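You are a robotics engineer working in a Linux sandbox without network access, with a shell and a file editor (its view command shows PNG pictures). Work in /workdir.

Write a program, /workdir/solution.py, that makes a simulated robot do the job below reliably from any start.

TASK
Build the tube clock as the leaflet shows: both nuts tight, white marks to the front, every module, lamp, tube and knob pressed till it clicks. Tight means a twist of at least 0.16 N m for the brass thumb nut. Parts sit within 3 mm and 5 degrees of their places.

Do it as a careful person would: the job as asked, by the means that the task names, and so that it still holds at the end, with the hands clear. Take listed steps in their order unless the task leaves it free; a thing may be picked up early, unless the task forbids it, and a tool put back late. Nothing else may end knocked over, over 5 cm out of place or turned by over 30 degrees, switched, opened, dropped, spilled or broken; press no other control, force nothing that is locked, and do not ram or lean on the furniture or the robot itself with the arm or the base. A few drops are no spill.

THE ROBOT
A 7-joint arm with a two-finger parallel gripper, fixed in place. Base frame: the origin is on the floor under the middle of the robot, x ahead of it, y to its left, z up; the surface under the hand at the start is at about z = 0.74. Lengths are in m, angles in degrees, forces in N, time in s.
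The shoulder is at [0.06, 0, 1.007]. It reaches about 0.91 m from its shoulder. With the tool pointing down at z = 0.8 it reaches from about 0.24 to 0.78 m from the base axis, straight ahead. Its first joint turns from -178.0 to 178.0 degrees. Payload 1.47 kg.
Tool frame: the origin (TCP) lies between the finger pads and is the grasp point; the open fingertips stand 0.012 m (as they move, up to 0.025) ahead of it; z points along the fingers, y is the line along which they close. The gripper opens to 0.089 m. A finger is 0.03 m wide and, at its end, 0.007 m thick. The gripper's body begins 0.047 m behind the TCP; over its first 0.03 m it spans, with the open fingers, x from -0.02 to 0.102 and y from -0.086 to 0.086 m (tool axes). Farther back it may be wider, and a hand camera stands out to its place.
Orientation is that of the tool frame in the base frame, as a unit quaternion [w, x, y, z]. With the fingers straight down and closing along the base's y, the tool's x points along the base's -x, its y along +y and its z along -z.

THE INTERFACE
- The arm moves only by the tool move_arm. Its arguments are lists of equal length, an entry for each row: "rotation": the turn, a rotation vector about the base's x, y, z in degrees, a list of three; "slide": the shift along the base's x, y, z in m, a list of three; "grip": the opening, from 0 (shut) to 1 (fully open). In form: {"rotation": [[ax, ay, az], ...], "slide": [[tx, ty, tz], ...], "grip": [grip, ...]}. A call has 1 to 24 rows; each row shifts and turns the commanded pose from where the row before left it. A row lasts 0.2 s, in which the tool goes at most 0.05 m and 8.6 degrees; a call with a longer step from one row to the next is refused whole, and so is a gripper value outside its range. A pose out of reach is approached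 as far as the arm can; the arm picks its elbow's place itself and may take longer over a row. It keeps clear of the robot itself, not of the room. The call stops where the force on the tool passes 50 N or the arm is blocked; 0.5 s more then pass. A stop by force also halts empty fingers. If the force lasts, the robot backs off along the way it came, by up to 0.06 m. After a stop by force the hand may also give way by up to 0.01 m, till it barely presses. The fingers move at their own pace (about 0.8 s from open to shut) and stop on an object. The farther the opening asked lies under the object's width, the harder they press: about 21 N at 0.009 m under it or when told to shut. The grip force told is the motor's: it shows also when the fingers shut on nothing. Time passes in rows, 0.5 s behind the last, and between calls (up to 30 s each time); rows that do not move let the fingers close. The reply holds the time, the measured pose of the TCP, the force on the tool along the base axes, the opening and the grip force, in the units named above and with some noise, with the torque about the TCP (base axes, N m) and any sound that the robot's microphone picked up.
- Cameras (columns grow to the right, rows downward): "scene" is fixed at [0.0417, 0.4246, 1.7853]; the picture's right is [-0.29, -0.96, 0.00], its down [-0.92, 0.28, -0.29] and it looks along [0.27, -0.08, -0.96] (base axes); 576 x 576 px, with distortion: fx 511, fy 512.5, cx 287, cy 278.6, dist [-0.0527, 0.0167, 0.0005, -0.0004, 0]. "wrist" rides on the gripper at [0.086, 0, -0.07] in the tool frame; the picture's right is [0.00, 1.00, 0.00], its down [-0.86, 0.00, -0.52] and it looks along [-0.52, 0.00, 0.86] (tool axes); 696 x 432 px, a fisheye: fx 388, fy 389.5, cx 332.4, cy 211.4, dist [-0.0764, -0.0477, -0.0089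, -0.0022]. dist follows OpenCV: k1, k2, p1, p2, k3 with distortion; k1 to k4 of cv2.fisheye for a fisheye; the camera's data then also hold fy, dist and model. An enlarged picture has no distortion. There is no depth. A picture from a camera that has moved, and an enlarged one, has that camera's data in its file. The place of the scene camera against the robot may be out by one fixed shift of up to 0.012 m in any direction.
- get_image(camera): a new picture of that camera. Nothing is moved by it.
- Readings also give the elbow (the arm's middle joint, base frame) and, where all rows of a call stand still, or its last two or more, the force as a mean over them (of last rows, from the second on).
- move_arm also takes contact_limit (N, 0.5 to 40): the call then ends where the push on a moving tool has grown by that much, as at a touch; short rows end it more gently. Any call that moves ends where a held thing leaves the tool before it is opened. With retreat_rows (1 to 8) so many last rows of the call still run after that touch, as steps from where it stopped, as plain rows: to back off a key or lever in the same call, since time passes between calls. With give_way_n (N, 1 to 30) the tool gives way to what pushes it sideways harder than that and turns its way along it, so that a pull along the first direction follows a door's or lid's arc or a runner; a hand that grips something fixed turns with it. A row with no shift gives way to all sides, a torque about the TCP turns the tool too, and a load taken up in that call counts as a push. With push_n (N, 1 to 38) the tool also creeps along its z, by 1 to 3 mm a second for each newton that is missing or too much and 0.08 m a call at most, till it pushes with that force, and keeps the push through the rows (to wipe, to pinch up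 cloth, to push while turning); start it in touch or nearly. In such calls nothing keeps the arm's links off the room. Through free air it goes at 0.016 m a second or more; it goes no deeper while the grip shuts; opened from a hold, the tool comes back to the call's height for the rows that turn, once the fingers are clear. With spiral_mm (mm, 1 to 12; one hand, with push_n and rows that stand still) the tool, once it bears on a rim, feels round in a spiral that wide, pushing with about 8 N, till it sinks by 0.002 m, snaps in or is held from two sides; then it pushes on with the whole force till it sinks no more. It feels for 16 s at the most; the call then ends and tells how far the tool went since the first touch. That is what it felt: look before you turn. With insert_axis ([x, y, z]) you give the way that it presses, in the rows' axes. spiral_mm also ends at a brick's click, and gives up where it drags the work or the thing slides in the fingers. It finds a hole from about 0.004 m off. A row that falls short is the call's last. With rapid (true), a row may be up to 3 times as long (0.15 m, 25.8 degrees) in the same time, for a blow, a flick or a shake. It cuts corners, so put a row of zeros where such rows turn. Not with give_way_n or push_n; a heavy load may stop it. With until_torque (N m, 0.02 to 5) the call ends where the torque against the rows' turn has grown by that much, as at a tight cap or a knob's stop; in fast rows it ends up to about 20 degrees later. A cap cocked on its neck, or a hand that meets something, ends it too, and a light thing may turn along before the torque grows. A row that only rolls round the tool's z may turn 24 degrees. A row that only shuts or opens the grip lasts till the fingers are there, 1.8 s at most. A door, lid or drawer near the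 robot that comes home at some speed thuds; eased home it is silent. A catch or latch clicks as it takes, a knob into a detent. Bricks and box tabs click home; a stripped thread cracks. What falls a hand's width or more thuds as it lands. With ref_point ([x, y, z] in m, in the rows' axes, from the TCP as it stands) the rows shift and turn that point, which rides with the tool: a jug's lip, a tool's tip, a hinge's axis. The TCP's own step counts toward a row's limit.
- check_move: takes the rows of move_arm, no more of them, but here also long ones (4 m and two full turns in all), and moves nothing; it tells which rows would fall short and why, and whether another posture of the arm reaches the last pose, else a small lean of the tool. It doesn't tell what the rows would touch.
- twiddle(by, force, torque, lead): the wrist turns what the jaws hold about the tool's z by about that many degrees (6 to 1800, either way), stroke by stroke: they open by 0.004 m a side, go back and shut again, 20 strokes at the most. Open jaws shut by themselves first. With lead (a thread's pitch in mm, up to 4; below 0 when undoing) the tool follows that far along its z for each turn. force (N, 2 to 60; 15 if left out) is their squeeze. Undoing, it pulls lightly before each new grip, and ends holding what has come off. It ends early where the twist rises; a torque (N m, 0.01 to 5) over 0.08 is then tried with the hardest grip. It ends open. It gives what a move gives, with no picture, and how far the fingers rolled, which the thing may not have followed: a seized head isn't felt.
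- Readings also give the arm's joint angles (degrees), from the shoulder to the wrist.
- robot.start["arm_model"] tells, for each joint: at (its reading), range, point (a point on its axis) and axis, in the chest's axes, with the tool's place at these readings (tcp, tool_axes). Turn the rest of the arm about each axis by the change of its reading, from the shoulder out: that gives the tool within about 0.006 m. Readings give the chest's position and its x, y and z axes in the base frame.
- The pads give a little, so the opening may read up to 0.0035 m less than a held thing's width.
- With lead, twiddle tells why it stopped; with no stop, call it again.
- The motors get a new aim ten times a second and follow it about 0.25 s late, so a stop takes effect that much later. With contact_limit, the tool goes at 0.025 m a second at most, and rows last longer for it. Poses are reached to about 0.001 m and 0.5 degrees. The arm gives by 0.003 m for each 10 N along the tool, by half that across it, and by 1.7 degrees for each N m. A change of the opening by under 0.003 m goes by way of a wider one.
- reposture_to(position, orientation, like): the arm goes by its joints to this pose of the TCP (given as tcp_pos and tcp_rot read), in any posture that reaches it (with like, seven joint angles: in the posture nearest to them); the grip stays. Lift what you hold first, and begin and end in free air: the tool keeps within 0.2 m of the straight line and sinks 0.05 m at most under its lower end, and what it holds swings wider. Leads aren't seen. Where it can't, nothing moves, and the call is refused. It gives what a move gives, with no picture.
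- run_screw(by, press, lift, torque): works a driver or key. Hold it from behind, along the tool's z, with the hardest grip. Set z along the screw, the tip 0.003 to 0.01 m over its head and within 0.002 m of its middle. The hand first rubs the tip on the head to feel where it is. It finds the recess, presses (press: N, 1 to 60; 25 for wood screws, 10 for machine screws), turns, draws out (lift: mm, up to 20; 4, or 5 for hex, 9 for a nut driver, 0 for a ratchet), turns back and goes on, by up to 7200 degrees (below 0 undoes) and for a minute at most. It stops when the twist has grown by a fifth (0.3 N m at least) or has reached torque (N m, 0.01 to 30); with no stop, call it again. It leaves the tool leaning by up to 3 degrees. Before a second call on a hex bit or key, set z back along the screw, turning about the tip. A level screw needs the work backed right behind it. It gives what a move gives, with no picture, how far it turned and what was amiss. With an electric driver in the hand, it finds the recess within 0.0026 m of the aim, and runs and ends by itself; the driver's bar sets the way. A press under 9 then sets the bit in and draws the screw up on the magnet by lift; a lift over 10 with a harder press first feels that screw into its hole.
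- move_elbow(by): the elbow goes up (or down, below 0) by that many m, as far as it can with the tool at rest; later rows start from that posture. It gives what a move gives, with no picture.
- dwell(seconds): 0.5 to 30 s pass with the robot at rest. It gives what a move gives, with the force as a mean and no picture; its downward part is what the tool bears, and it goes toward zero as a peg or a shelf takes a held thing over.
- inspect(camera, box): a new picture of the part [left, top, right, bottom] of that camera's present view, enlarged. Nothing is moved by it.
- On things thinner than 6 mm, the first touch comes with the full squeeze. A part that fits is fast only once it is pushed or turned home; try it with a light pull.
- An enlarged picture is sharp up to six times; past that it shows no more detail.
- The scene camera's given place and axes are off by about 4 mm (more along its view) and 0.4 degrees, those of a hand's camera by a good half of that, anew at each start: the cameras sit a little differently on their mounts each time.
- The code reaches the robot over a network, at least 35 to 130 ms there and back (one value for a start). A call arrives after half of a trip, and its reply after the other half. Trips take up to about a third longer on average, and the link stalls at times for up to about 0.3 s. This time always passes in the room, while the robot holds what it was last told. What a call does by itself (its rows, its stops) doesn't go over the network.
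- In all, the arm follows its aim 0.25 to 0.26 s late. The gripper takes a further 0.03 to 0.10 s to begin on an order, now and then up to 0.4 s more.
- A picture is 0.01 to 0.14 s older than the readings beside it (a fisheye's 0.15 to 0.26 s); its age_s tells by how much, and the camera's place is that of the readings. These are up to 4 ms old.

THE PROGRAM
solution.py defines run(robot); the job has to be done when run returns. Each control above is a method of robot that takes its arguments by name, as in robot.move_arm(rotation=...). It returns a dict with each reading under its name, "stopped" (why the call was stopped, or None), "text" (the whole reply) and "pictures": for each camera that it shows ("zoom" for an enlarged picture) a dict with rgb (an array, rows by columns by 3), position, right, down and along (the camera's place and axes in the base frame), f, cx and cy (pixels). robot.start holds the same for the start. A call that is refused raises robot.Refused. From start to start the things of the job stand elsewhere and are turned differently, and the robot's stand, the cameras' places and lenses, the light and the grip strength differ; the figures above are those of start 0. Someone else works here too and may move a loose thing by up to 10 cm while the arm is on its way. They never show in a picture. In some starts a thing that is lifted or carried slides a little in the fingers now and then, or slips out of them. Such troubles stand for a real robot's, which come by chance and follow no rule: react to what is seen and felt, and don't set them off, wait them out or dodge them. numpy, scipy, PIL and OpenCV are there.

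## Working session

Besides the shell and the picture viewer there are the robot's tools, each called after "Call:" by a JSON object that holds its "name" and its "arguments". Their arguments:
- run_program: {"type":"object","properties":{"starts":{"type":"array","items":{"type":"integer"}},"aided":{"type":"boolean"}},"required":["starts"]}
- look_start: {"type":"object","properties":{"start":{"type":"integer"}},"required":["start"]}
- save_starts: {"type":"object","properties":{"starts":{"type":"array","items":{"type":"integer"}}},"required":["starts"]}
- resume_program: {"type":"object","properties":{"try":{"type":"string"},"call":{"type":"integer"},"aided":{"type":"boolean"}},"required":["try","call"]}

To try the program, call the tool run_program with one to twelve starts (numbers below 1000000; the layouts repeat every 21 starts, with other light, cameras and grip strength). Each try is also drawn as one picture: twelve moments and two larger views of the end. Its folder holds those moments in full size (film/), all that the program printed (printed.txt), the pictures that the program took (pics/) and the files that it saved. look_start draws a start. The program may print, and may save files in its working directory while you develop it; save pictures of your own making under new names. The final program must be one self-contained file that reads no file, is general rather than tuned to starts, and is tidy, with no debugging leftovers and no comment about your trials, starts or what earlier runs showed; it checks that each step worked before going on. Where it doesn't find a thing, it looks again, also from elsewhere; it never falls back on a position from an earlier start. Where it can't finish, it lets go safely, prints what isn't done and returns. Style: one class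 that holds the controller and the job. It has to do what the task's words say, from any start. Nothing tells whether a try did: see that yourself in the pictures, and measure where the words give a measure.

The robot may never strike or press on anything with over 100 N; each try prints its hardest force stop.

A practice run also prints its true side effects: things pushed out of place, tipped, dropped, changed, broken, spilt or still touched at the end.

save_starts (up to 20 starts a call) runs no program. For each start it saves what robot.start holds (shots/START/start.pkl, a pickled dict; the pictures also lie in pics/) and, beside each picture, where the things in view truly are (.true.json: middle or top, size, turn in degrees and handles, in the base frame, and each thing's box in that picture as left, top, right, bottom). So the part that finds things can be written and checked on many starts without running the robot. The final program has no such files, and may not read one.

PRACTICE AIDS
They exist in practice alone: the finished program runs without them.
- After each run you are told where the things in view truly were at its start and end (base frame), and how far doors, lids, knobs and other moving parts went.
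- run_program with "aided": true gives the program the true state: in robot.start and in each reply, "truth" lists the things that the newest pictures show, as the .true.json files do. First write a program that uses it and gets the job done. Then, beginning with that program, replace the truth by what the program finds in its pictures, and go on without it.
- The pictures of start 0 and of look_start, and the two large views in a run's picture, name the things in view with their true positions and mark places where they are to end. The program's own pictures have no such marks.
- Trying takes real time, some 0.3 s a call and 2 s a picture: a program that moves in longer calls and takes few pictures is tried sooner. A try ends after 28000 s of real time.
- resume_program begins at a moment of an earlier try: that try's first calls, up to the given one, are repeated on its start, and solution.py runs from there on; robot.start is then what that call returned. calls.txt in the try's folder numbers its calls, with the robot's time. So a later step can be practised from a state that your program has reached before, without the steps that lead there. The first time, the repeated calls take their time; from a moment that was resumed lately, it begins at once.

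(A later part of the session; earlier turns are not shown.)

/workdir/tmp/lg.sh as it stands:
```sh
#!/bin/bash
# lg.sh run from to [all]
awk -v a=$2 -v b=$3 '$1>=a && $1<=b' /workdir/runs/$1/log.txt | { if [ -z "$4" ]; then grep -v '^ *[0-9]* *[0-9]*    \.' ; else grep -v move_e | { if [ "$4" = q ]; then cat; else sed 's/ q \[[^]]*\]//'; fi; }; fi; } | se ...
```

```bash
cd /workdir; tmp/lg.sh 023_start5 0 120 | grep -v ' look ' | head -50; echo; tmp/lg.sh 023_start7 0 300 | grep -v ' look ' | head -60
```

```text
 13 34 KIT [396.7 421.8 753.2] -45.60 eye [ 1.4 4.2 -3.3] [ 7.6 -0.7 5.1] mat [31.3 42.4 42.2]
 47 92 ADD fascia [ 1.1 -111.1 16. ] tilt 0 yaw -0 sup 0.43 mark 0.00
 47 92 ADD tube [381.1 18.7 41. ] tilt 0 yaw -1 sup 0.45 mark 0.53
 47 92 ADD lamp [376. -56.4 35.1] tilt 0 yaw -0 sup 0.63 mark 0.29
 47 92 EXAMINE blue module [-345.6 101.2 14.7] tilt 6 yaw 90
 50 124 SEEN blue module [-347.6 102.5 17.8] tilt 2 yaw -89 sup 0.66 mark 0.00 views 1
 50 124 ADD blue module [-347.6 102.5 17.8] tilt 2 yaw -89 sup 0.66 mark 0.00
 50 124 EXAMINE tube [316.4 19.1 41. ] tilt 0 yaw -60
 55 162 SEEN tube [314.7 18.6 42.2] tilt 0 yaw -70 sup 0.51 mark 1.37 views 2
 55 162 ADD tube [314.7 18.6 42.2] tilt 0 yaw -70 sup 0.51 mark 1.37
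 55 162 EXAMINE tube [251. 19.1 40.9] tilt 0 yaw 20
 58 187 SEEN tube [248.8 20.3 42. ] tilt 1 yaw 20 sup 0.74 mark 1.55 views 1
 58 187 ADD tube [248.8 20.3 42. ] tilt 1 yaw 20 sup 0.74 mark 1.55
 58 187 EXAMINE tube [-251.5 15.5 40.9] tilt 0 yaw 107
 63 213 SEEN tube [-250.5 14.6 44.4] tilt 0 yaw -0 sup 0.41 mark 0.81 views 2
 63 213 ADD tube [-250.5 14.6 44.4] tilt 0 yaw -0 sup 0.41 mark 0.81
 63 213 EXAMINE tube [-380.4 14.6 49.4] tilt 0 yaw -22
 77 270 NOT SEEN tube [-380.5 13.4 44.3] tilt 0 yaw -170 sup 0.34 mark 0.39 views 0
 77 270 EXAMINE tube [-314.8 13.2 49.5] tilt 0 yaw 14
 82 286 SEEN tube [-316.9 14.5 42.3] tilt 0 yaw 35 sup 0.56 mark 1.41 views 2
 82 286 ADD tube [-316.9 14.5 42.3] tilt 0 yaw 35 sup 0.56 mark 1.41
 82 286 EXAMINE tube [-380.7 14.6 49.4] tilt 0 yaw -130
 89 315 SEEN tube [-380.3 13.2 42.2] tilt 0 yaw -49 sup 0.38 mark 1.31 views 3
 89 315 ADD tube [-380.3 13.2 42.2] tilt 0 yaw -49 sup 0.38 mark 1.31
 89 315 EXAMINE lamp [-374.3 -61.1 43.1] tilt 0 yaw 30
 95 344 SEEN lamp [-374.9 -61.5 35.9] tilt 1 yaw 0 sup 0.46 mark 1.72 views 2
 95 344 ADD lamp [-374.9 -61.5 35.9] tilt 1 yaw 0 sup 0.46 mark 1.72
 95 344 ADD nut [ 250.5 -106.3 8.5] tilt 4 yaw 148 sup 0.42 mark 0.00
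 95 344 EXAMINE nut [ 320. -119.5 8. ] tilt 0 yaw -102
 99 371 SEEN nut [ 319.4 -116.9 9.5] tilt 0 yaw 62 sup 0.83 mark 0.00 views 1
 99 371 ADD nut [ 319.4 -116.9 9.5] tilt 0 yaw 62 sup 0.83 mark 0.00
 99 371 EXAMINE knob [381. 108.4 8.6] tilt 0 yaw 109
 104 394 SEEN knob [378.2 110.2 12.5] tilt 5 yaw 113 sup 0.40 mark 0.00 views 2
 104 394 ADD knob [378.2 110.2 12.5] tilt 5 yaw 113 sup 0.40 mark 0.00
 104 394 EXAMINE knob [326.4 108.2 8.6] tilt 0 yaw 50
 110 422 SEEN knob [322.9 108.9 11.6] tilt 3 yaw 125 sup 0.41 mark 0.00 views 2
 110 422 ADD knob [322.9 108.9 11.6] tilt 3 yaw 125 sup 0.41 mark 0.00
 110 422 ADD spacer [-162.6 -63.4 7. ] tilt 0 yaw -170 sup 0.57 mark 0.00
 110 422 EXAMINE spacer [-307.5 126.5 7.4] tilt 15 yaw 90
 113 442 SEEN spacer [-313.7 125.7 7. ] tilt 0 yaw 27 sup 0.84 mark 0.00 views 1
 113 442 ADD spacer [-313.7 125.7 7. ] tilt 0 yaw 27 sup 0.84 mark 0.00

 13 32 KIT [356.6 459.8 752.8] -44.21 eye [-1.3 0.3 -0.8] [ 0.7 3.5 -5.7] mat [34.8 39.8 36.7]
 48 93 EXAMINE fascia [ -1.3 -109.1 16. ] tilt 0 yaw 180
 51 128 SEEN fascia [ -1.9 -110.3 16. ] tilt 0 yaw -180 sup 0.76 mark 0.00 views 1
 51 128 ADD fascia [ -1.9 -110.3 16. ] tilt 0 yaw -180 sup 0.76 mark 0.00
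 51 128 ADD red module [-234.3 128.2 11.3] tilt 32 yaw -1 sup 0.43 mark 0.00
 51 128 EXAMINE blue module [-340.6 109.4 17.3] tilt 3 yaw 89
 54 147 SEEN blue module [-342.4 110.5 14.5] tilt 1 yaw 90 sup 0.70 mark 0.00 views 1
 54 147 ADD blue module [-342.4 110.5 14.5] tilt 1 yaw 90 sup 0.70 mark 0.00
 54 147 EXAMINE tube [248.5 16.8 41. ] tilt 0 yaw 20
 56 172 SEEN tube [250.5 15.9 41. ] tilt 0 yaw 20 sup 0.74 mark 1.40 views 1
 56 172 ADD tube [250.5 15.9 41. ] tilt 0 yaw 20 sup 0.74 mark 1.40
 56 172 EXAMINE tube [-249.9 19.7 41.1] tilt 0 yaw 107
 61 200 SEEN tube [-248.5 20.2 43. ] tilt 0 yaw -1 sup 0.53 mark 1.39 views 2
 61 200 ADD tube [-248.5 20.2 43. ] tilt 0 yaw -1 sup 0.53 mark 1.39
 61 200 EXAMINE tube [-379.4 20. 41. ] tilt 0 yaw -90
 70 242 NOT SEEN tube [-380.1 21.8 41.3] tilt 0 yaw -89 sup 0.47 mark 0.28 views 0
 70 242 EXAMINE tube [317.2 14.9 49.5] tilt 0 yaw 62
 79 273 NOT SEEN tube [315.7 14.7 41.5] tilt 0 yaw 127 sup 0.51 mark 0.00 views 0
 79 273 EXAMINE tube [381.7 15.3 49.4] tilt 0 yaw 103
 81 280 SEEN tube [381.1 14.1 41.5] tilt 0 yaw -0 sup 0.53 mark 1.38 views 1
 81 280 ADD tube [381.1 14.1 41.5] tilt 0 yaw -0 sup 0.53 mark 1.38
 81 280 EXAMINE tube [-379.5 20.1 44.4] tilt 1 yaw 180
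 88 313 NOT SEEN tube [-379.9 22. 41. ] tilt 0 yaw 180 sup 0.46 mark 0.01 views 0
 88 313 EXAMINE tube [317.2 15. 49.5] tilt 0 yaw -95
 94 335 SEEN tube [316.3 13.9 42.8] tilt 0 yaw -70 sup 0.40 mark 1.29 views 2
 94 335 ADD tube [316.3 13.9 42.8] tilt 0 yaw -70 sup 0.40 mark 1.29
 94 335 EXAMINE tube [-315.9 20.8 40.9] tilt 0 yaw 156
 100 369 SEEN tube [-313.2 20.8 43.2] tilt 0 yaw 35 sup 0.39 mark 1.20 views 2
 100 369 ADD tube [-313.2 20.8 43.2] tilt 0 yaw 35 sup 0.39 mark 1.20
 100 369 EXAMINE tube [-379.5 20.1 44.5] tilt 1 yaw 179
 108 405 SEEN tube [-378.2 22. 43.7] tilt 0 yaw -49 sup 0.34 mark 1.22 views 3
 108 405 ADD tube [-378.2 22. 43.7] tilt 0 yaw -49 sup 0.34 mark 1.22
 108 405 ADD lamp [374.7 -61.8 36.1] tilt 0 yaw -1 sup 0.42 mark 0.62
 108 405 EXAMINE lamp [-375.4 -53.6 43. ] tilt 0 yaw 3
 117 447 NOT SEEN lamp [-374.7 -53.4 36. ] tilt 1 yaw 32 sup 0.39 mark 0.04 views 0
 117 447 EXAMINE nut [-307.1 344.5 -1.6] tilt 53 yaw -61
 125 481 NOT SEEN nut [-309.8 343.8 -0.1] tilt 127 yaw -57 sup 0.45 mark 0.00 views 0
 125 481 EXAMINE nut [306.1 -90.8 9.8] tilt 2 yaw -29
 127 488 SEEN nut [307.2 -92.7 8. ] tilt 0 yaw -29 sup 0.83 mark 0.00 views 1
 127 488 ADD nut [307.2 -92.7 8. ] tilt 0 yaw -29 sup 0.83 mark 0.00
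 127 488 EXAMINE nut [-295.1 323.5 -1.6] tilt 53 yaw -96
 137 527 SEEN nut [-292.1 328.3 -1.6] tilt 53 yaw 94 sup 0.36 mark 0.00 views 3
 137 527 ADD nut [-292.1 328.3 -1.6] tilt 53 yaw 94 sup 0.36 mark 0.00
 137 527 EXAMINE knob [381.9 104.4 8.6] tilt 0 yaw -33
 139 545 SEEN knob [381.6 104.5 8.6] tilt 0 yaw -33 sup 0.62 mark 0.00 views 1
 139 545 ADD knob [381.6 104.5 8.6] tilt 0 yaw -33 sup 0.62 mark 0.00
 139 545 EXAMINE knob [326.9 104.4 8.6] tilt 0 yaw 89
 141 556 SEEN knob [326.2 105. 8.6] tilt 0 yaw 91 sup 0.64 mark 0.00 views 1
 141 556 ADD knob [326.2 105. 8.6] tilt 0 yaw 91 sup 0.64 mark 0.00
 141 556 EXAMINE spacer [-49.8 143.3 7. ] tilt 0 yaw 12
 143 571 SEEN spacer [-49.5 142.6 7. ] tilt 0 yaw 12 sup 0.87 mark 0.00 views 1
 143 571 ADD spacer [-49.5 142.6 7. ] tilt 0 yaw 12 sup 0.87 mark 0.00
 143 571 EXAMINE spacer [-280.1 171.7 7. ] tilt 0 yaw -86
 145 586 SEEN spacer [-280.1 171.9 7. ] tilt 0 yaw -86 sup 0.85 mark 0.00 views 1
 145 586 ADD spacer [-280.1 171.9 7. ] tilt 0 yaw -86 sup 0.85 mark 0.00
 145 586 ATTEMPT red module [-72.7 60. 26. ] real 798
 145 586 EXAMINE red module [-234.3 128.2 11.3] tilt 32 yaw -1
 150 600 SEEN red module [-232.9 127.4 15.4] tilt 36 yaw -1 sup 0.51 mark 0.00 views 2
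 150 600 PLAN 10.5s none
 150 600 PLAN 0.2s cost 13.82 w 44 gap 6.5 tip [ 0. 11.3 14.3] lean 17 -> 20 cam 89 -> -120 to red module [-358.2 -116.4 11.2] tilt 32 yaw 150
```

```bash
cd /workdir && tmp/lg.sh 023_start8 0 300 | grep -v ' look ' | head -50; cat src/p4_find.py
```

```text
 31 72 KIT [360.6 385.6 751.3] -46.22 eye [-0. -1.5 -3. ] [1.9 0.7 9. ] mat [48.2 61.1 53. ]
 67 128 EXAMINE fascia [ 2.5 -108.5 16. ] tilt 0 yaw 0
 69 162 SEEN fascia [ 0.1 -107.2 16.7] tilt 0 yaw 0 sup 0.67 mark 0.00 views 1
 69 162 ADD fascia [ 0.1 -107.2 16.7] tilt 0 yaw 0 sup 0.67 mark 0.00
 69 162 EXAMINE blue module [-347.5 99.8 16.7] tilt 3 yaw 91
 71 182 SEEN blue module [-349. 102.9 18.2] tilt 3 yaw -89 sup 0.62 mark 0.00 views 1
 71 182 ADD blue module [-349. 102.9 18.2] tilt 3 yaw -89 sup 0.62 mark 0.00
 71 182 EXAMINE tube [335.8 74.3 13. ] tilt 91 yaw 19
 76 220 SEEN tube [331.4 76.9 13.1] tilt 91 yaw -165 sup 0.50 mark 0.04 views 2
 76 220 ADD tube [331.4 76.9 13.1] tilt 91 yaw -165 sup 0.50 mark 0.04
 76 220 EXAMINE tube [287.8 86.6 12.9] tilt 90 yaw -179
 82 257 SEEN tube [287.2 88.9 14.5] tilt 90 yaw -179 sup 0.42 mark 0.23 views 2
 82 257 ADD tube [287.2 88.9 14.5] tilt 90 yaw -179 sup 0.42 mark 0.23
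 82 257 EXAMINE tube [250.6 21.9 49.5] tilt 0 yaw 14
 85 280 SEEN tube [248.9 24.9 43.6] tilt 1 yaw 20 sup 0.57 mark 1.43 views 1
 85 280 ADD tube [248.9 24.9 43.6] tilt 1 yaw 20 sup 0.57 mark 1.43
 85 280 EXAMINE tube [-252. 15.9 41. ] tilt 0 yaw -67
 94 319 NOT SEEN tube [-254.1 15.1 42.6] tilt 1 yaw -66 sup 0.54 mark 0.00 views 0
 94 319 EXAMINE tube [-121.6 205.3 6.7] tilt 103 yaw 71
 102 346 NOT SEEN tube [-121.6 205.3 6.7] tilt 103 yaw 71 sup 0.22 mark 0.35 views 0
 102 346 EXAMINE tube [-315.8 14.3 42.5] tilt 5 yaw 41
 110 372 NOT SEEN tube [-325.3 14.5 49.5] tilt 180 yaw 158 sup 0.45 mark 0.01 views 0
 110 372 ADD lamp [377.1 -51.3 39.1] tilt 1 yaw -4 sup 0.48 mark 0.45
 110 372 EXAMINE lamp [-373.5 -63.1 43.1] tilt 0 yaw 117
 115 396 SEEN lamp [-373.9 -62.7 39.9] tilt 1 yaw 1 sup 0.52 mark 0.50 views 2
 115 396 ADD lamp [-373.9 -62.7 39.9] tilt 1 yaw 1 sup 0.52 mark 0.50
 115 396 EXAMINE nut [ 313.1 -101.4 16. ] tilt 0 yaw -34
 119 421 SEEN nut [ 312.5 -102.4 14.5] tilt 3 yaw -38 sup 0.65 mark 0.00 views 1
 119 421 ADD nut [ 312.5 -102.4 14.5] tilt 3 yaw -38 sup 0.65 mark 0.00
 119 421 EXAMINE nut [-438.6 -87.1 8.4] tilt 53 yaw 125
 129 461 NOT SEEN nut [-438.6 -87.1 8.4] tilt 53 yaw 125 sup 0.23 mark 0.00 views 0
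 129 461 EXAMINE nut [380.5 119.8 10.4] tilt 53 yaw 134
 138 489 NOT SEEN nut [380.5 119.8 10.4] tilt 53 yaw 134 sup 0.21 mark 0.00 views 0
 138 489 EXAMINE nut [ 252.8 -101.4 16. ] tilt 0 yaw -35
 140 495 SEEN nut [ 252.7 -102.9 14.1] tilt 3 yaw -38 sup 0.66 mark 0.00 views 1
 140 495 ADD nut [ 252.7 -102.9 14.1] tilt 3 yaw -38 sup 0.66 mark 0.00
 140 495 EXAMINE knob [382.5 117.7 11.2] tilt 90 yaw -23
 142 511 SEEN knob [378.3 123. 8.6] tilt 0 yaw 139 sup 0.61 mark 0.00 views 1
 142 511 ADD knob [378.3 123. 8.6] tilt 0 yaw 139 sup 0.61 mark 0.00
 142 511 EXAMINE spacer [-208.6 -171.7 -5. ] tilt 0 yaw -68
 144 534 SEEN spacer [-212.5 -172.2 -5. ] tilt 0 yaw -71 sup 0.83 mark 0.00 views 1
 144 534 ADD spacer [-212.5 -172.2 -5. ] tilt 0 yaw -71 sup 0.83 mark 0.00
 144 534 EXAMINE spacer [-434.8 -85.4 3. ] tilt 21 yaw -177
 149 557 SEEN spacer [-435.4 -85. 4.9] tilt 90 yaw -177 sup 0.40 mark 0.00 views 2
 149 557 ADD spacer [-435.4 -85. 4.9] tilt 90 yaw -177 sup 0.40 mark 0.00
 149 557 ATTEMPT tube None real 745
 149 557 EXAMINE tube [287.2 88.9 14.5] tilt 90 yaw -179
 156 580 SEEN tube [287.4 88.2 14.6] tilt 90 yaw -18 sup 0.44 mark 0.30 views 2
 156 580 PLAN 3.7s cost 7.61 w 25 gap 3.5 tip [ 1.8 -0.4 28.2] lean 27 -> 68 cam 85 -> 150 to tube [380. 18. 41.] tilt 0 yaw 164
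 159 593 RECOVER : the tube is no longer where it was


# ---------------------------------------------------------------------------
# Finding parts by their colours. A tint is (warmth, greenness, lightness):
# logarithms of the light, taken against the mat's own colour.
# ---------------------------------------------------------------------------
# A material's tints, and how far they spread: along the hue, across it and in lightness.
MATERIALS = {
    "mat": [((0, 0, 0), (0.3, 0.2, 2.0))],
    "wood": [((2.0, 0.05, 0.2), (0.5, 0.33, 1.7)), ((1.7, 0.35, 1.2), (0.55, 0.35, 0.7))],
    "black": [((0.4, -0.1, -3.0), (0.9, 0.4, 1.6))],
    "pcb": [((0.6, -0.2, -1.5), (0.6, 0.35, 3.5))],
    "walnut": [((1.4, -0.45, -2.5), (1.2, 0.35, 1.7))],
    "glass": [((0.95, 0, -1.0), (0.65, 0.3, 2.4))],
    "mica": [((1.2, 0, -0.6), (0.5, 0.25, 2.2))],
    "white": [((0.7, -0.1, 0.4), (0.55, 0.35, 2.0))],
    "steel": [((0.8, -0.15, 0), (0.55, 0.35, 2.2))],
    "cream": [((1.45, 0.3, 0.3), (0.75, 0.4, 2.0))],
    "brass": [((2.9, 1.0, -0.5), (1.7, 0.9, 3.0)), ((1.1, 0.6, 1.6), (1.1, 0.6, 0.6))],
    "yellow": [((3.6, 2.0, 0), (2.2, 0.6, 2.5))],
    "red": [((3.2, -2.5, -2.5), (2.8, 0.6, 2.5))],
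    "blue": [((-2.2, -0.7, -2.0), (1.7, 0.55, 2.0))],
    "orange": [((2.9, -0.6, -1.3), (1.4, 0.35, 1.6))],
}


def light_of(rgb):
    """Undoes the camera's tone curve."""
    return -np.log(1 - (np.asarray(rgb, np.float32) / 255) ** 2.2 / 1.03)


def draw_maps(view, mat):
    """Gives a view its small maps, of about a pixel to the mm: the tints, and the grain of its edges.

    The grain holds the cosine and sine of twice an edge's direction, scaled by how clear the edge is."""
    size = round(len(view.image) * view.distance / view.f)
    small = cv2.resize(view.image, (size, size), interpolation=cv2.INTER_AREA)
    down, across = np.gradient(small, axis=(0, 1)) / (25 + small.mean(2, keepdims=True))
    field = np.stack([down ** 2 - across ** 2, -2 * down * across], axis=-1).sum(2)
    view.grain = cv2.GaussianBlur(field / (np.sum(down ** 2 + across ** 2, axis=2)[..., None] + 0.008), (0, 0), 0.8)
    view.tints, view.maps = tints_of(small, mat), {}


def on_map(view, points, T=np.eye(4)):
    return (project(view, points, T) + 0.5) * (len(view.tints) / len(view.image)) - 0.5


def tints_of(rgb, mat):
    red, green, blue = np.moveaxis(np.log(light_of(rgb) / mat + 0.02), -1, 0)
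    return np.stack([red - blue, 2 * green - red - blue, green], axis=-1).astype(np.float32)


def likeness(tints, material):
    like = 0.0
    for middle, spread in MATERIALS[material]:
        axes = turn(Z, heading(np.array(middle)))[:3, :3] / spread
        like = np.maximum(like, 1 / (1 + np.sum(((tints - np.float32(middle)) @ np.float32(axes)) ** 2, axis=-1) ** 3))
    return like


def silhouette(view, solids, T=np.eye(4), margin=1):
    """Where the solids show, in the view's small maps."""
    mask = np.zeros(view.tints.shape[:2], np.uint8)
    for body in solids:
        pixels = np.clip(on_map(view, body.corners, T), -2000, 2000)
        cv2.fillConvexPoly(mask, cv2.convexHull((pixels * 8).astype(np.int32)), 1, shift=3)
    return widened(mask, margin) > 0


def evidence(view, material):
    """A map from 1, where the view shows the material and not what lies bare there, to -1."""
    if "bare" not in view.maps:
        bare = np.maximum(likeness(view.tints, "mat"), likeness(view.tints, "wood") * ~silhouette(view, [MAT_SLAB], margin=-2))
        for colour in {body.colour for body in FIXTURES.solids} - {"mat"}:
            there = silhouette(view, [body for body in FIXTURES.solids if body.colour == colour], margin=2)
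            bare[there] = np.maximum(bare[there], likeness(view.tints[there], colour))
        view.maps["bare"] = bare
    like, bare = likeness(view.tints, material), view.maps["bare"]
    return like * (1 - 1.1 * bare) - (1 - like) * (0.6 + 0.4 * bare)


def cover(view, known):
    """Weighs each pixel: not at all on the hand, and against any new find on the known (shape, pose) pairs."""
    view.weight, view.taken = np.ones(view.tints.shape[:2], np.float32), np.zeros(view.tints.shape[:2], bool)
    for form, T in known:
        if in_frame(view, apply(T, form.skin[::20, :3])).any():
            view.taken |= silhouette(view, form.solids, T)
    view.weight[view.taken] = 0.5
    for form, T in view.hand:
        view.weight[silhouette(view, form.solids, T, 3)] = 0
    view.proofs = {}


def proof(view, material):
    """The weighed evidence and its weight, as the two layers of a map."""
    if material not in view.maps:
        view.maps[material] = evidence(view, material)
    if material not in view.proofs:
        view.proofs[material] = np.dstack([np.where(view.taken, -0.1, view.maps[material]) * view.weight, view.weight])
    return view.proofs[material]


def bare_table(views):
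    """The relief's cells that hold the mat, or in which some view shows the table's wood."""
    cells, bare = np.dstack([CELLS, np.full(RELIEF_SIZE, TABLE)]), FLOOR > TABLE
    for view in views:
        wood = cv2.GaussianBlur(np.float32(likeness(view.tints, "wood") * view.weight), (0, 0), 1.5)
        bare |= sample(wood, on_map(view, cells), cv2.BORDER_CONSTANT) > 0.5
    return widened(widened(np.uint8(bare), -4), 4) > 0


def clutter_of(bare):
    """A relief that covers the large things on the table. Behind the clock, where the leaflet stands, they are tall."""
    taken = widened(widened(np.uint8(~bare), -24), 27)
    taken[:, :cell_of(MAT)[:, 1].min() - 12] = 0
    behind = (np.abs(CELLS[..., 0]) < 280) & (CELLS[..., 1] > MAT[:, 1].max())
    rise = np.where(behind, 2.5, 0.08) * cv2.distanceTransform(taken, cv2.DIST_L2, 3)
    return np.where(taken, np.minimum(73 + rise, 280), TABLE).astype(np.float32)


def colour_merit(views, part, poses):
    """How well the pictures show the part's colours at each of the poses, from about -1 to 1."""
    votes, seen = np.zeros((2, len(poses)))
    points, normals, index = part.probes[:, :3], part.probes[:, 3:6], part.probes[:, 6]
    for view in views:
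        eyes = apply(inv(poses), view.camera[None, :3, 3])
        facing = np.maximum(unit(eyes - points.mean(0))[:, 0] @ normals.T, 0)
        pixels = on_map(view, points, poses)
        total = sum(np.einsum("pn,pnk->kp", facing[:, index == k],
                              sample(proof(view, body.colour), pixels[:, index == k], cv2.BORDER_CONSTANT))
                    for k, body in enumerate(part.solids))
        votes += total[0] / (len(points) / 4)
        seen += total[1] / facing.sum(1)
    return votes / np.maximum(seen, min(len(views), 1.5) * min(1.0, 150 / part.size.max()))


def outline_merit(views, part, poses):
    """How well the pictures' edges run along the part's at each of the poses, from about -1 to 1."""
    votes, seen = np.zeros((2, len(poses)))
    e = part.rims
    for view in views:
        rays = unit(apply(inv(poses), view.camera[None, :3, 3])[:, 0] - part.middle)
        first, second = rays @ e[:, 6:9].T, rays @ e[:, 9:12].T
        index, k = np.nonzero((np.maximum(first, second) > -0.1) & ((np.minimum(first, second) < 0.1) | (e[:, 12] > 0)))
        pixels, ahead = on_map(view, np.stack([e[k, :3], e[k, :3] + e[k, 3:6]], axis=1), poses[index]).swapaxes(0, 1)
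        x, y = unit(ahead - pixels).T
        weight = sample(view.weight * ~view.taken, pixels, cv2.BORDER_CONSTANT) / np.bincount(index)[index]
        cosine, sine = sample(view.grain, pixels).T
        votes += np.bincount(index, weight * (cosine * (x * x - y * y) + sine * 2 * x * y), len(poses))
        seen += np.bincount(index, weight, len(poses))
    return votes / np.maximum(seen, min(len(views), 1.5) * min(1.0, 150 / part.size.max()))


def showing(views, point, radius=0.0):
    """The views that take in a place."""
    return [view for view in views if in_frame(view, point + radius * np.array([0 * X, X, -X, Y, -Y])).any()]


def likely_places(views, part, colour, ground, room):
    """Yields the places in the room (a mask of cells) where the views show a patch of the colour, the best first."""
    radius = 2.0 if colour == "orange" else part.size[1] / 4
    heights = np.array([above for above in (7, 15, 28, 42) if above < 0.7 * part.size[2] + 5])
    grid = np.moveaxis(np.mgrid[-560:560:3.0, -230:330:3.0], 0, -1)
    grid = grid[height_under(room, grid)]
    points = np.stack([np.c_[grid, height_under(ground, grid) + above] for above in heights])
    total = np.zeros((*points.shape[:-1], 2), np.float32)
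    for view in views:
        patches, around = (cv2.GaussianBlur(proof(view, colour), (0, 0), radius * k / 1.5) for k in (1, 4))
        patches[..., 0] -= 0.7 * np.maximum(around[..., 0] + 0.2, 0)
        seen = in_frame(view, points)
        total[seen] += sample(patches, on_map(view, points[seen]))
    merit = total[..., 0] / np.maximum(total[..., 1], min(len(views), 1.7)) - heights[:, None] ** 2 / 9000
    merit[total[..., 1] < 0.3] = -1
    while merit.max() > -0.4:
        place = points[np.unravel_index(np.argmax(merit), merit.shape)]
        merit[:, length(grid - place[:2]) < max(18, 0.3 * part.size.max())] = -1
        yield Record(colour=colour, at=place)


def rough_merit(views, part, poses):
    return outline_merit(views, part, poses) + 0.5 * colour_merit(views, part, poses)


def hunt(views, part, place, ground, rng):
    """By random search, a few unlike poses that suit the pictures and bring the part's colour near a place."""
    count, tilts, large = 1500, tilt_of(part.rests), part.size.max() > 30
    odds = 1 / (np.abs(tilts - tilts[:, None]) < 8).sum(1)
    lean = rng.normal(0, 22, (count, 3)) * (rng.random((count, 1)) < 0.3 * large) * (1, 1, 0)
    poses = turn(Z, rng.uniform(0, 360, count)) @ turn(lean) @ part.rests[rng.choice(len(odds), count, p=odds / odds.sum())]
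    points, bodies = part.probes[:, :3], [part.solids[int(k)] for k in part.probes[:, 6]]
    anchors = rng.choice(points[[body.colour == place.colour for body in bodies]], (count, 1))
    poses = moved(poses, place.at - apply(poses, anchors)[:, 0] + rng.normal(0, 3, (count, 3)))
    poses = moved(poses, -np.outer(headroom(ground, points, poses), Z))
    arm = np.array([np.delete(part.size, k).max() / 2 for k in range(3)])
    spread = np.r_[3 + part.size / 25, np.minimum(np.degrees(3.5 / arm), 15 if large else 5)]
    unplugged = points[[body.edges != "none" for body in bodies]]
    for share in (1.3, 1, 0.7, 0.5, 0.35, 0.2, 0):
        gap = np.minimum(np.abs(headroom(ground, points, poses)), np.abs(headroom(ground, unplugged, poses)))
        merit = rough_merit(views, part, poses) - 0.015 * gap
        poses, merit = poses[np.argsort(-merit)], -np.sort(-merit)
        niche = np.round(1.4 * poses[:, 2, :3] * (Z if part.is_round else 1)) @ (9, 3, 1)
        rank = np.cumsum(niche[:, None] == niche, axis=1).diagonal()
        best, leaders = poses[rank <= 10][:30], poses[(rank == 1) & (merit > max(0.3, 0.75 * merit[0]))][:3]
        steps = pose(part.middle) @ nudge(rng.normal(0, 1, (10 * len(best), 6)) * spread * share) @ pose(-part.middle)
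        poses = np.concatenate([best, np.repeat(best, 10, axis=0) @ steps])
    return leaders


def middle_of(part, T):
    return apply(T, part.middle)


def is_at(T, place):
    """Whether a part stands upright over a seat or a holder."""
    return length((T - place)[:2, 3]) < 4 and tilt_of(T) < 8


def gap_under(kind, T, ground):
    """How far a part is above the ground, or above the holder or seat that it is in."""
    gaps = [T[2, 3] - place[2, 3] for place in SEATS[kind] + HOLDERS.get(kind, [])
            if length((T - place)[:2, 3]) < (3 if tilt_of(T) < 5 else 8)]
    points = np.vstack([PARTS[kind].corners, PARTS[kind].edges[::5, :3]])
    return min([headroom(ground, points, T), *gaps], key=abs)


def settled(kind, T, ground):
    """The pose made level with the part's nearest way of resting, and put on what bears it."""
    part = PARTS[kind]
    up, ups = T[2, :3], part.rests[:, 2, :3]
    if part.is_round:
        ups = (turn(Z, heading(up) - heading(ups))[:, :3, :3] @ ups[..., None])[..., 0]
    frame = pose(middle_of(part, T))
    T = frame @ swing(T[:3, :3] @ ups[np.argmin(angle_between(ups, up))], Z) @ inv(frame) @ T
    gap = gap_under(kind, T, ground)
    return moved(T, (0, 0, -gap * (abs(gap) < 9)))


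def mark_spin(views, part, T, others):
    """The turn about its axis that brings a tube's or lamp's mark where it shows, and the mark's contrast."""
    spins, stripe = np.arange(0, 360, 2.0), next(body.corners for body in part.solids if body.colour == "white")
    (half, _, high), (_, front, low) = stripe.max(0), stripe.min(0)
    rings = apply(T @ turn(Z, spins), [(0, front, z) for z in np.linspace(low + 2, high - 2, 4)])
    flank = int(round(np.degrees((half + 1.3) / -front) / 2))
    contrast = np.full((len(views), len(spins)), np.nan)
    for k, view in enumerate(views):
        facing = np.sum(unit(view.camera[:3, 3] - rings[:, 0]) * -(T @ turn(Z, spins))[:, :3, 1], axis=1)
        seen = in_sight(view, rings.reshape(-1, 3), others).reshape(-1, 4).all(1) & (facing > 0.15)
        light = np.log(sample(view.image, project(view, rings)).min(-1) + 12).min(1)
        core = np.minimum(np.roll(light, flank // 4), np.roll(light, -(flank // 4)))
        step = core - np.maximum(np.roll(light, flank), np.roll(light, -flank))
        contrast[k, seen] = step[seen]
    votes = np.nansum(contrast, 0) / np.maximum(np.isfinite(contrast).sum(0), 1)
    votes = sum(np.roll(votes, k) for k in (-1, 0, 1)) / 3
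    return spins[np.argmax(votes)], votes.max()


def refine(views, kind, T, ground, others, spans=(2.5, 1.5, 0.8, 0.5)):
    """Fits a part to the pictures, starting from the pose T. Gives its pose and how well that is borne out."""
    part = PARTS[kind]

    def fitted(T, free, spans):
        frame = pose(middle_of(part, T)) @ turn(Z, heading(T[:3, 2]))
        lying = part.is_round and abs(T[2, 2]) < 0.1
        stiffness = (0.3, 0.3, 0.3, 0.02, 0.02, 0.02) if free else (0.3, 0.3, 60, 0.02 if lying else 1e5, 1e5, 0.02)
        T = fit(views, part, T, frame, stiffness, others, spans)
        afloat = min(0.2, 0.03 * max(0, abs(gap_under(kind, T, ground)) - 2))
        return Record(kind=kind, T=T, support=edge_support(views, part, T, others) - 0.04 * free - afloat)

    free = fitted(T, True, spans)
    finds = [free, fitted(settled(kind, free.T, ground), False, spans[1:]), fitted(settled(kind, T, ground), False, spans)]
    find = max(finds, key=lambda find: find.support)
    find.merit = find.support + 0.25 * colour_merit(views, part, find.T[None])[0] + 0.04 * find.T[2, 2]
    return find


def flipped(part, T):
    return T @ pose(part.middle) @ turn(Z if part.keyed and not part.is_round else X, 180) @ pose(-part.middle)


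def appraise(views, kind, poses, ground, others):
    """The best fit from any of the poses, also with the part the other way round, and with its mark sought."""
    part = PARTS[kind]
    find = max((refine(views, kind, T, ground, others) for T in poses), key=lambda find: find.merit)
    if kind not in REVERSIBLE:
        find = max(find, refine(views, kind, flipped(part, find.T), ground, others), key=lambda find: find.merit)
    elif tilt_of(find.T) > 90:
        find.T = flipped(part, find.T)
    spin, contrast = mark_spin(views, part, find.T, others) if part.marked else (0, 0)
    if contrast > 0.3:
        find = refine(views, kind, find.T @ turn(Z, spin), ground, others, (1.2, 0.8, 0.5))
    find.mark, find.done = contrast, False
    return find


def slid(view, part, T, pads, others):
    """The pose of a held part, which may have slid between the pads (a frame like the tool's) or turned about them."""
    steps = np.mgrid[-6:7:1.5, :1, -6:13:1.5, :1, -24:25:3, :1].reshape(6, -1).T
    poses = pads @ nudge(steps) @ inv(pads) @ T
    guess = poses[np.argmax(rough_merit([view], part, poses) - 0.006 * length(steps * (1, 0, 1, 0, 0.4, 0)))]
    sideways = 2 if part.keyed and not part.is_round else 1e5
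    fits = [fit([view], part, start, pads, (3, 100, 3, sideways, 0.3, sideways), others, (1.5, 1, 0.6, 0.5)) for start in (T, guess)]
    supports = [edge_support([view], part, option, others) for option in (T, *fits)]
    return (T, *fits)[np.argmax(np.array(supports) - (0, 0.05, 0.1))]
```

```bash
cd /workdir && cat src/p4b_kit.py; cat src/p3_fit.py; cat tmp/ld.py; grep -h KIT runs/0*/log.txt | cut -c1-130 | tail -n 25
```

```text
# ---------------------------------------------------------------------------
# Finding the kit.
# ---------------------------------------------------------------------------
MAT_HEIGHT = 752.0


def camera_of(picture):
    axes = Rotation.from_matrix(np.array([picture["right"], picture["down"], picture["along"]]).T).as_matrix()
    return pose(1000 * np.array(picture["position"]), axes)


def lens_of(picture):
    matrix = [[picture["f"], 0, picture["cx"]], [0, picture["fy"], picture["cy"]], [0, 0, 1]]
    return np.zeros(3), np.zeros(3), np.array(matrix, float), np.array(picture["dist"], float)


def find_mat(picture):
    """The kit's frame, by the blue mat with the table's wood around it in a scene picture."""
    step, half = 8, 64
    grid = level(np.mgrid[-600:1200:step, -1200:1200:step].reshape(2, -1).T, MAT_HEIGHT)
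    ahead = apply(inv(camera_of(picture)), grid)
    pixels = cv2.projectPoints(ahead, *lens_of(picture))[0].reshape(1800 // step, -1, 2)
    tints = tints_of(sample(cv2.GaussianBlur(picture["rgb"], (0, 0), 1), pixels, cv2.BORDER_CONSTANT), 0.3)
    seen = (ahead[:, 2] > length(ahead[:, :2])).reshape(pixels.shape[:2])
    around = np.dstack([*np.mgrid[-half:half + 1, -half:half + 1] * step, np.zeros((2 * half + 1,) * 2)])
    finds = []
    for cast in (-0.5, -0.3, -0.1, 0.1):
        mat, wood = (seen * likeness((tints - (cast, 0.25, 0.3)) * (0.9, 0.6, 1), colour) for colour in ("mat", "wood"))
        for yaw in range(0, 180, 2):
            beyond = np.max(np.abs(apply(turn(Z, -yaw), around)[..., :2]) - np.ptp(MAT, axis=0) / 2, axis=-1)
            merit = sum(cv2.filter2D(np.float32(votes), -1, np.float32(zone / zone.sum()), borderType=cv2.BORDER_CONSTANT)
                        for votes, zone in ((mat - 0.5 * wood, beyond < 0), (0.4 * wood, (beyond > 0) & (beyond < 40))))
            middle = grid[np.argmax(merit)]
            finds.append((merit.max(), pose(middle) @ turn(Z, yaw + 180 * (middle @ turn(Z, yaw)[:3, 1] < 0))))
    return max(finds, key=lambda find: find[0])[1] @ shift(*-MAT.mean(0))


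def find_board(view):
    """Where the white sockets and the coloured headers show, as a correction of the kit's frame."""
    steps = np.mgrid[-45:46:1.5, -45:46:1.5, -4:4.1:1].reshape(3, -1)
    poses = pose(level(steps[:2].T, 0)) @ turn(Z, steps[2])
    merit = 0
    for colour in ("white", "red", "blue", "yellow"):
        rims = np.vstack([apply(pose(body.middle), (body.corners - body.middle) * (0.9, 0.85, 1))
                          for body in BOARD.solids if body.colour == colour])
        rims = rims[rims[:, 2] > 30]
        rims = np.vstack([rims, (rims + np.roll(rims, 1, axis=0)) / 2]) if colour != "white" else rims
        like = cv2.GaussianBlur(likeness(view.tints, colour), (0, 0), 1.2)
        merit = merit + sample(like, on_map(view, rims, poses), cv2.BORDER_CONSTANT).mean(1)
    return poses[np.argmax(merit)]


def mat_colour(view):
    """The light that the mat sends back: it is the bluest of the large things around the clock."""
    points = level(np.mgrid[-250:250:6, -140:160:6].reshape(2, -1).T, 0)
    points = points[in_sight(view, points, [(FIXTURES, np.eye(4))])]
    light = light_of(sample(view.image, project(view, points)))
    light = light[np.argsort((light[:, 0] + 0.02) / (light[:, 2] + 0.001))]
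    return np.median(light[len(light) // 10:len(light) // 2], axis=0)


def corrected(view, kit, eye):
    """A view's camera in the kit's frame, given how far the hand camera is off on its mount."""
    return inv(kit) @ view.mount @ eye @ inv(view.mount) @ view.told


def calibrate(views, kit, eye):
    """The kit's frame and the hand camera's correction with which the board fits all views at once."""
    def place(x):
        frame, error = kit @ nudge([*x[:3], 0, 0, x[3]]), eye @ nudge(x[4:])
        for view in views:
            view.camera = corrected(view, frame, error)
        return frame, error

    def residual(x):
        place(x)
        return np.concatenate([misses(view, match, np.eye(4)) for view, match in zip(views, matches)])

    x = np.zeros(10)
    for span in (4, 4, 3, 3, 2, 1.5, 0.8, 0.5):
        place(x)
        matches = [edge_matches(view, BOARD, np.eye(4), span) for view in views]
        x = solve(residual, np.concatenate([match.weight for match in matches]), x, np.full(10, 0.1), 0.6 * span)
    return place(x)


# ---------------------------------------------------------------------------
# Reliefs: the height of what stands on the table, in cells of 1 mm.
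# ---------------------------------------------------------------------------
RELIEF_CORNER, RELIEF_SIZE = np.array([-640, -400]), np.array([1281, 841])
CELLS = np.dstack(np.mgrid[:RELIEF_SIZE[0], :RELIEF_SIZE[1]]) + RELIEF_CORNER


def cell_of(points):
    return np.clip((points[..., :2] - RELIEF_CORNER + 0.5).astype(int), 0, RELIEF_SIZE - 1)


def height_under(relief, points):
    cell = cell_of(points)
    return relief[cell[..., 0], cell[..., 1]]


def with_solids(relief, solids, T=np.eye(4)):
    relief = relief.copy()
    for body in solids:
        planes, cells = body.planes @ inv(T) + (0, 0, 1e-9, 0), cell_of(apply(T, body.corners))
        box = tuple(slice(low, high + 1) for low, high in zip(cells.min(0), cells.max(0)))
        z = -(CELLS[box] @ planes[:, :2].T + planes[:, 3]) / planes[:, 2]
        top, bottom = z[..., planes[:, 2] > 0].min(-1), z[..., planes[:, 2] < 0].max(-1)
        relief[box] = np.where(top >= bottom, np.maximum(top, relief[box]), relief[box])
    return relief


def widened(relief, margin):
    """Lets what is high grow sideways by the margin, or shrink if that is below 0."""
    disc = cv2.getStructuringElement(cv2.MORPH_ELLIPSE, (2 * abs(margin) + 1, 2 * abs(margin) + 1))
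    return (cv2.dilate if margin > 0 else cv2.erode)(relief, disc)


def headroom(relief, points, poses):
    """How far the points, put at each pose, could sink before they touch the relief."""
    points = apply(poses, points)
    return (points[..., 2] - height_under(relief, points)).min(-1)


FLOOR = with_solids(np.full(RELIEF_SIZE, TABLE, np.float32), [MAT_SLAB])
BARE_KIT = with_solids(FLOOR, FIXTURES.solids)


# ---------------------------------------------------------------------------
# Fitting shapes to the edges in pictures. A view has image, f, centre, camera
# (its pose) and hand (the fingers that may hide things, as a shape and a pose).
# ---------------------------------------------------------------------------
def project(view, points, T=np.eye(4)):
    """Pixels of points that are given in the frame T."""
    p = apply(inv(view.camera) @ T, points)
    return view.centre + view.f * p[..., :2] / np.maximum(p[..., 2:], 1.0)


def sample(image, pixels, border=cv2.BORDER_REPLICATE):
    flat = pixels.reshape(-1, 2).astype(np.float32)
    grid = np.vstack([flat, np.zeros((-len(flat) % 512 or 512, 2), np.float32)]).reshape(-1, 512, 2)
    values = cv2.remap(image, grid, None, cv2.INTER_LINEAR, borderMode=border)
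    return values.reshape(-1, *image.shape[2:])[:len(flat)].reshape(*pixels.shape[:-1], *image.shape[2:])


def in_frame(view, points):
    pixels = project(view, points)
    return np.all((pixels > 3) & (pixels < np.array(view.image.shape[1::-1]) - 4), axis=-1)


def in_sight(view, points, others=()):
    """Which points lie in the picture and behind neither the hand nor the other (shape, pose) pairs."""
    seen = in_frame(view, points)
    for form, T in [*others, *view.hand]:
        if seen.any():
            seen[seen] = ~hidden(form.solids, apply(inv(T), view.camera[:3, 3]), apply(inv(T), points[seen]))
    return seen


def edge_samples(view, form, T, others=()):
    """The shape's visible edge points (own frame), with their pixels and normals in the picture."""
    points, tangents = contour(form, apply(inv(T), view.camera[:3, 3]))
    seen = in_sight(view, apply(T, points), others)
    points, tangents = points[seen], tangents[seen]
    pixels = project(view, points, T)
    along = unit(project(view, points + 0.1 * tangents, T) - pixels)
    return points, pixels, along[:, ::-1] * (-1, 1)


def edge_matches(view, form, T, span, others=()):
    """Looks across each model edge, up to span mm, for the picture's edge."""
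    points, pixels, normals = edge_samples(view, form, T, others)
    scale = view.f / length(apply(T, points) - view.camera[:3, 3])
    reach = int(np.ceil(max(span * scale.mean(), 2.0))) + 2 if len(points) else 3
    steps = np.arange(-reach - 1, reach + 2.0)
    sideways = normals[:, ::-1] * (1, -1)
    profile = np.mean([sample(view.image, (pixels + k * sideways)[:, None] + steps[:, None] * normals[:, None])
                       for k in (-2, 0, 2)], axis=0)
    slope = length(profile[:, 2:] - profile[:, :-2])
    contrast = slope / (25 + np.maximum(profile[:, 2:], profile[:, :-2]).mean(2))
    peak = (slope[:, 1:-1] >= slope[:, :-2]) & (slope[:, 1:-1] > slope[:, 2:])
    offsets = steps[2:-2]
    strength = peak * contrast[:, 1:-1] ** 2 / (contrast[:, 1:-1] ** 2 + 0.09 ** 2)
    best = np.argmax(strength * np.exp(-(offsets / reach) ** 2), axis=1)
    row = np.arange(len(points))
    before, top, after = (slope[row, best + k] for k in range(3))
    offset = offsets[best] + np.clip(0.5 * (before - after) / (before - 2 * top + after - 1e-6), -0.5, 0.5)
    return Record(points=points, normals=normals, pixels=pixels + offset[:, None] * normals,
                  weight=strength[row, best], scale=scale, miss=offset / scale)


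def misses(view, match, T):
    return np.sum((project(view, match.points, T) - match.pixels) * match.normals, axis=1) / match.scale


def solve(residual, weight, x, stiffness, width):
    """Robust Gauss-Newton steps; stiffness draws x toward zero."""
    for _ in range(4):
        r = residual(x)
        J = np.stack([residual(x + 0.01 * e) - r for e in np.eye(len(x))], axis=1) / 0.01
        w = weight / (1 + (r / width) ** 2) ** 2
        x = x - np.linalg.solve(J.T @ (w[:, None] * J) + np.diag(stiffness), J.T @ (w * r) + stiffness * x)
    return x


def fit(views, form, T, frame, stiffness, others=(), spans=(2.5, 1.5, 0.8, 0.5)):
    """Shifts and turns the pose T, along and about the frame's axes, till the shape's edges lie on the pictures'."""
    def place(x):
        return frame @ nudge(x) @ inv(frame) @ T

    def residual(x):
        there = place(x)
        return np.concatenate([misses(view, match, there) for view, match in zip(views, matches)])

    x = np.zeros(6)
    for span in spans:
        matches = [edge_matches(view, form, place(x), span, others) for view in views]
        x = solve(residual, np.concatenate([match.weight for match in matches]), x, np.array(stiffness), 0.6 * span)
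    return place(x)


def edge_support(views, form, T, others=(), slack=0.45):
    """The share of the shape's visible edges that the pictures bear out."""
    matches = [edge_matches(view, form, T, 2 * slack, others) for view in views]
    votes = np.concatenate([m.weight * np.exp(-(m.miss / np.maximum(slack, 1.2 / m.scale)) ** 2) for m in matches])
    return votes.sum() / max(len(votes), 40)
import sys,time,pickle,os,glob; sys.path.insert(0,'/workdir')
os.chdir('/workdir/tmp')
from solution import *
def load(run,n):
    b=Base.__new__(Base); vars(b).update(pickle.load(open(f'/workdir/runs/{run}/state_{n}.pk','rb')))
    b.reply={'chest position':np.array([0,0,1.007])}
    if b.bare is not None:
        if b.bare.ndim==1: b.bare=np.unpackbits(b.bare)[:FLOOR.size].reshape(FLOOR.shape)>0
        b.note_clutter()
    return b
def relief_pic(b,rel=None,box=(-640,640,-400,440),s=1):
    rel=b.relief() if rel is None else rel
    im=cv2.applyColorMap(np.uint8(np.clip((rel+12)/150,0,1)**0.6*255),cv2.COLORMAP_TURBO)
    im=im[box[0]+640:box[1]+640,box[2]+400:box[3]+400].transpose(1,0,2)[::-1]
    im=cv2.resize(im,None,fx=s,fy=s,interpolation=cv2.INTER_NEAREST).copy()
    for x in range(-600,601,100): cv2.putText(im,str(x),(int((x-box[0])*s)-12,12),0,.4,(255,255,255),1)
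    for y in range(-400,401,100): cv2.putText(im,str(y),(0,int((box[3]-y)*s)+3),0,.4,(255,255,255),1)
    return im
def loadview(run,n,b=None):
    d=pickle.load(open(f'/workdir/runs/{run}/view_{n}.pk','rb'))
    ns=sorted(int(p.split('_')[-1][:-3]) for p in glob.glob(f'/workdir/runs/{run}/view_*.pk'))
    fs=sorted(glob.glob(f'/workdir/runs/{run}/pics/*_zoom.png'),key=lambda p:int(os.path.basename(p).split('_')[0]))
    f=fs[ns.index(n)-len(ns)]
    rgb=cv2.imread(f)[:,:,::-1].copy()
    v=Record(rgb=rgb,image=cv2.GaussianBlur(np.float32(rgb),(0,0),1),name=str(n),**d)
    v.hand=[(fingers(round(d['width']),round(d['width'])),d['tool'])]
    draw_maps(v,d['mat']); cover(v,[(PARTS[k],T) for k,T,w in d['things'] if not w])
    v.others=[(FIXTURES,np.eye(4))]+[(PARTS[k],T) for k,T,w in d['things'] if not w]
    return v
def overlay(v,items,size=450,crop=True,g=0.7,flip=True,pad=1.15):
    P=np.vstack([edge_samples(v,f,T)[1] for f,T in items]+[np.zeros((0,2))])
    im=(255*(v.rgb[:,:,::-1]/255.)**g).astype('u1')
    if crop and len(P): lo,hi=P.min(0),P.max(0); c=(lo+hi)/2; h=(hi-lo).max()/2*pad+5
    else: c=np.array([348,348.]); h=348
    s=size/2/h; M=np.array([[s,0,size/2-s*c[0]],[0,s,size/2-s*c[1]]])
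    if flip: M=np.array([[-s,0,size/2+s*c[0]],[0,-s,size/2+s*c[1]]])
    im=cv2.warpAffine(im,M,(size,size),flags=cv2.INTER_CUBIC)
    for p in P@M[:,:2].T+M[:,2]: cv2.circle(im,(int(p[0]*16),int(p[1]*16)),12,(255,0,255),-1,cv2.LINE_AA,4)
    cv2.putText(im,v.name,(4,14),0,.5,(0,255,0),1); return im
def sheet(ims,cols,out='/workdir/tmp/a.png'):
    ims=list(ims)
    while len(ims)%cols: ims.append(ims[0]*0)
    cv2.imwrite(out,np.vstack([np.hstack(ims[i:i+cols]) for i in range(0,len(ims),cols)]))
def rect(v,O,U,W,lo,hi,s,st=2,g=0.6):
    x,y=np.meshgrid(np.arange(lo[0],hi[0],1/s),np.arange(hi[1],lo[1],-1/s))
    uv=project(v,np.array(O)+x[...,None]*U+y[...,None]*W).astype('f4')
    im=cv2.remap(v.rgb,uv[...,0],uv[...,1],cv2.INTER_CUBIC)[:,:,::-1]; im=(255*(im/255.)**g).astype('u1'); o=im.copy()
    for a in range(-500,500,st):
        x=int(round((a-lo[0])*s)); y=int(round((hi[1]-a)*s))
        cv2.line(o,(x,0),(x,2000),(0,255,0),1); cv2.line(o,(0,y),(2000,y),(0,255,0),1)
    im=cv2.addWeighted(im,.82,o,.18,0)
    for a in range(-500,500,st*2):
        x=int(round((a-lo[0])*s)); y=int(round((hi[1]-a)*s))
        cv2.putText(im,str(a),(x-8,10),0,.38,(255,0,255),1); cv2.putText(im,str(a),(0,y+3),0,.38,(255,0,255),1)
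    return im
def pack(ims,out='/workdir/tmp/a.png'):
    H=max(i.shape[0] for i in ims); cv2.imwrite(out,np.hstack([np.pad(i,((0,H-i.shape[0]),(0,4),(0,0))) for i in ims]))
def sharpness(views,form,T):
    s=[]
    for v in views:
        _,p,n=edge_samples(v,form,T,v.others)
        a,b=sample(v.image,p+1.2*n),sample(v.image,p-1.2*n)
        c=np.linalg.norm(a-b,axis=1)/(40+np.maximum(a,b).mean(1)); s.append(np.sqrt(c+0.01))
    return np.concatenate(s).mean()
def tune(build,par,sets,rounds=(0.5,0.2,0.1),fixed=(),stiff=(.3,.3,1e4,1e5,1e5,.02)):
    """sets: list of [views,T]"""
    par=dict(par)
    for st in rounds:
        form=build(**par)
        for s in sets: s[1]=fit(s[0],form,s[1],pose(s[1][:3,3]),stiff,s[0][0].others,(max(2.5*st,.5),0.5))
        for k in par:
            if k in fixed: continue
            sc=[]
            for j in range(-3,4):
                form=build(**{**par,k:par[k]+st*j}); sc.append(np.mean([sharpness(V,form,T) for V,T in sets]))
            par[k]=round(par[k]+st*(np.argmax(sc)-3),2)
    return {k:float(v) for k,v in par.items()}
  19    40 KIT [394.2 351.4 752.3] -44.99 eye [-2.4 -0.5  6.3] [-0.8  3.1 -0.4] mat [24.2 31.  31. ]
  13    33 KIT [323.3 422.3 753.2] -45.11 eye [-0.7 -1.2  4.1] [-0.1 -0.5  0.2] mat [32.  41.5 41.7]
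  13    33 KIT [394.1 351.5 751.8] -45.05 eye [-2.2 -0.4  6.8] [0.2 2.4 0. ] mat [23.2 29.7 29.6]
  16    38 KIT [323.1 493.1 752.6] -44.99 eye [1.  2.5 1.5] [ 0.5 -0.7  2.8] mat [51.2 62.4 59.9]
  13    33 KIT [393.6 422.  751.9] -45.00 eye [-0.2  0.7 -0.3] [ 1.2 -0.6  0. ] mat [32.8 34.2 31.1]
  13    33 KIT [323.4 422.3 753. ] -45.07 eye [-0.8 -1.3  4.3] [-0.  -0.4 -0.3] mat [32.1 41.5 41.7]
  12    27 KIT [ 492.9 -252.2  751.8] -135.00 eye [ 0.1 -0.6  2. ] [-1.6  0.2  2. ] mat [29.2 35.3 32.1]
  13    33 KIT [252.5 422.2 752. ] -45.00 eye [0.8 0.8 1.7] [ 0.9  2.2 -3.6] mat [42.9 59.  63.1]
  13    34 KIT [394.3 421.8 752.1] -45.01 eye [ 0.5  0.9 -1.2] [ 0.8  0.9 -0.4] mat [52.6 56.6 50.5]
  16    38 KIT [323.1 493.  751.8] -44.95 eye [1.  1.6 2.2] [-0.4 -0.6  2.1] mat [51.1 62.3 59.8]
  13    34 KIT [287.5 386.7 751.8] -44.92 eye [-0.9  1.5  1.5] [-0.2  0.1 -1.4] mat [35.9 51.4 54.9]
  13    33 KIT [252.5 422.2 751.7] -45.01 eye [1.  0.5 1.9] [ 0.7  2.  -3.5] mat [43.1 59.1 63.3]
  13    34 KIT [396.7 421.8 753.2] -45.60 eye [ 1.4  4.2 -3.3] [ 7.6 -0.7  5.1] mat [31.3 42.4 42.2]
  13    33 KIT [287.5 386.7 752.1] -44.97 eye [-0.9  1.6  1.3] [-0.6 -0.1 -1. ] mat [36.  51.4 55. ]
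  13    32 KIT [356.6 459.8 752.8] -44.21 eye [-1.3  0.3 -0.8] [ 0.7  3.5 -5.7] mat [34.8 39.8 36.7]
  31    72 KIT [360.6 385.6 751.3] -46.22 eye [-0.  -1.5 -3. ] [1.9 0.7 9. ] mat [48.2 61.1 53. ]
```

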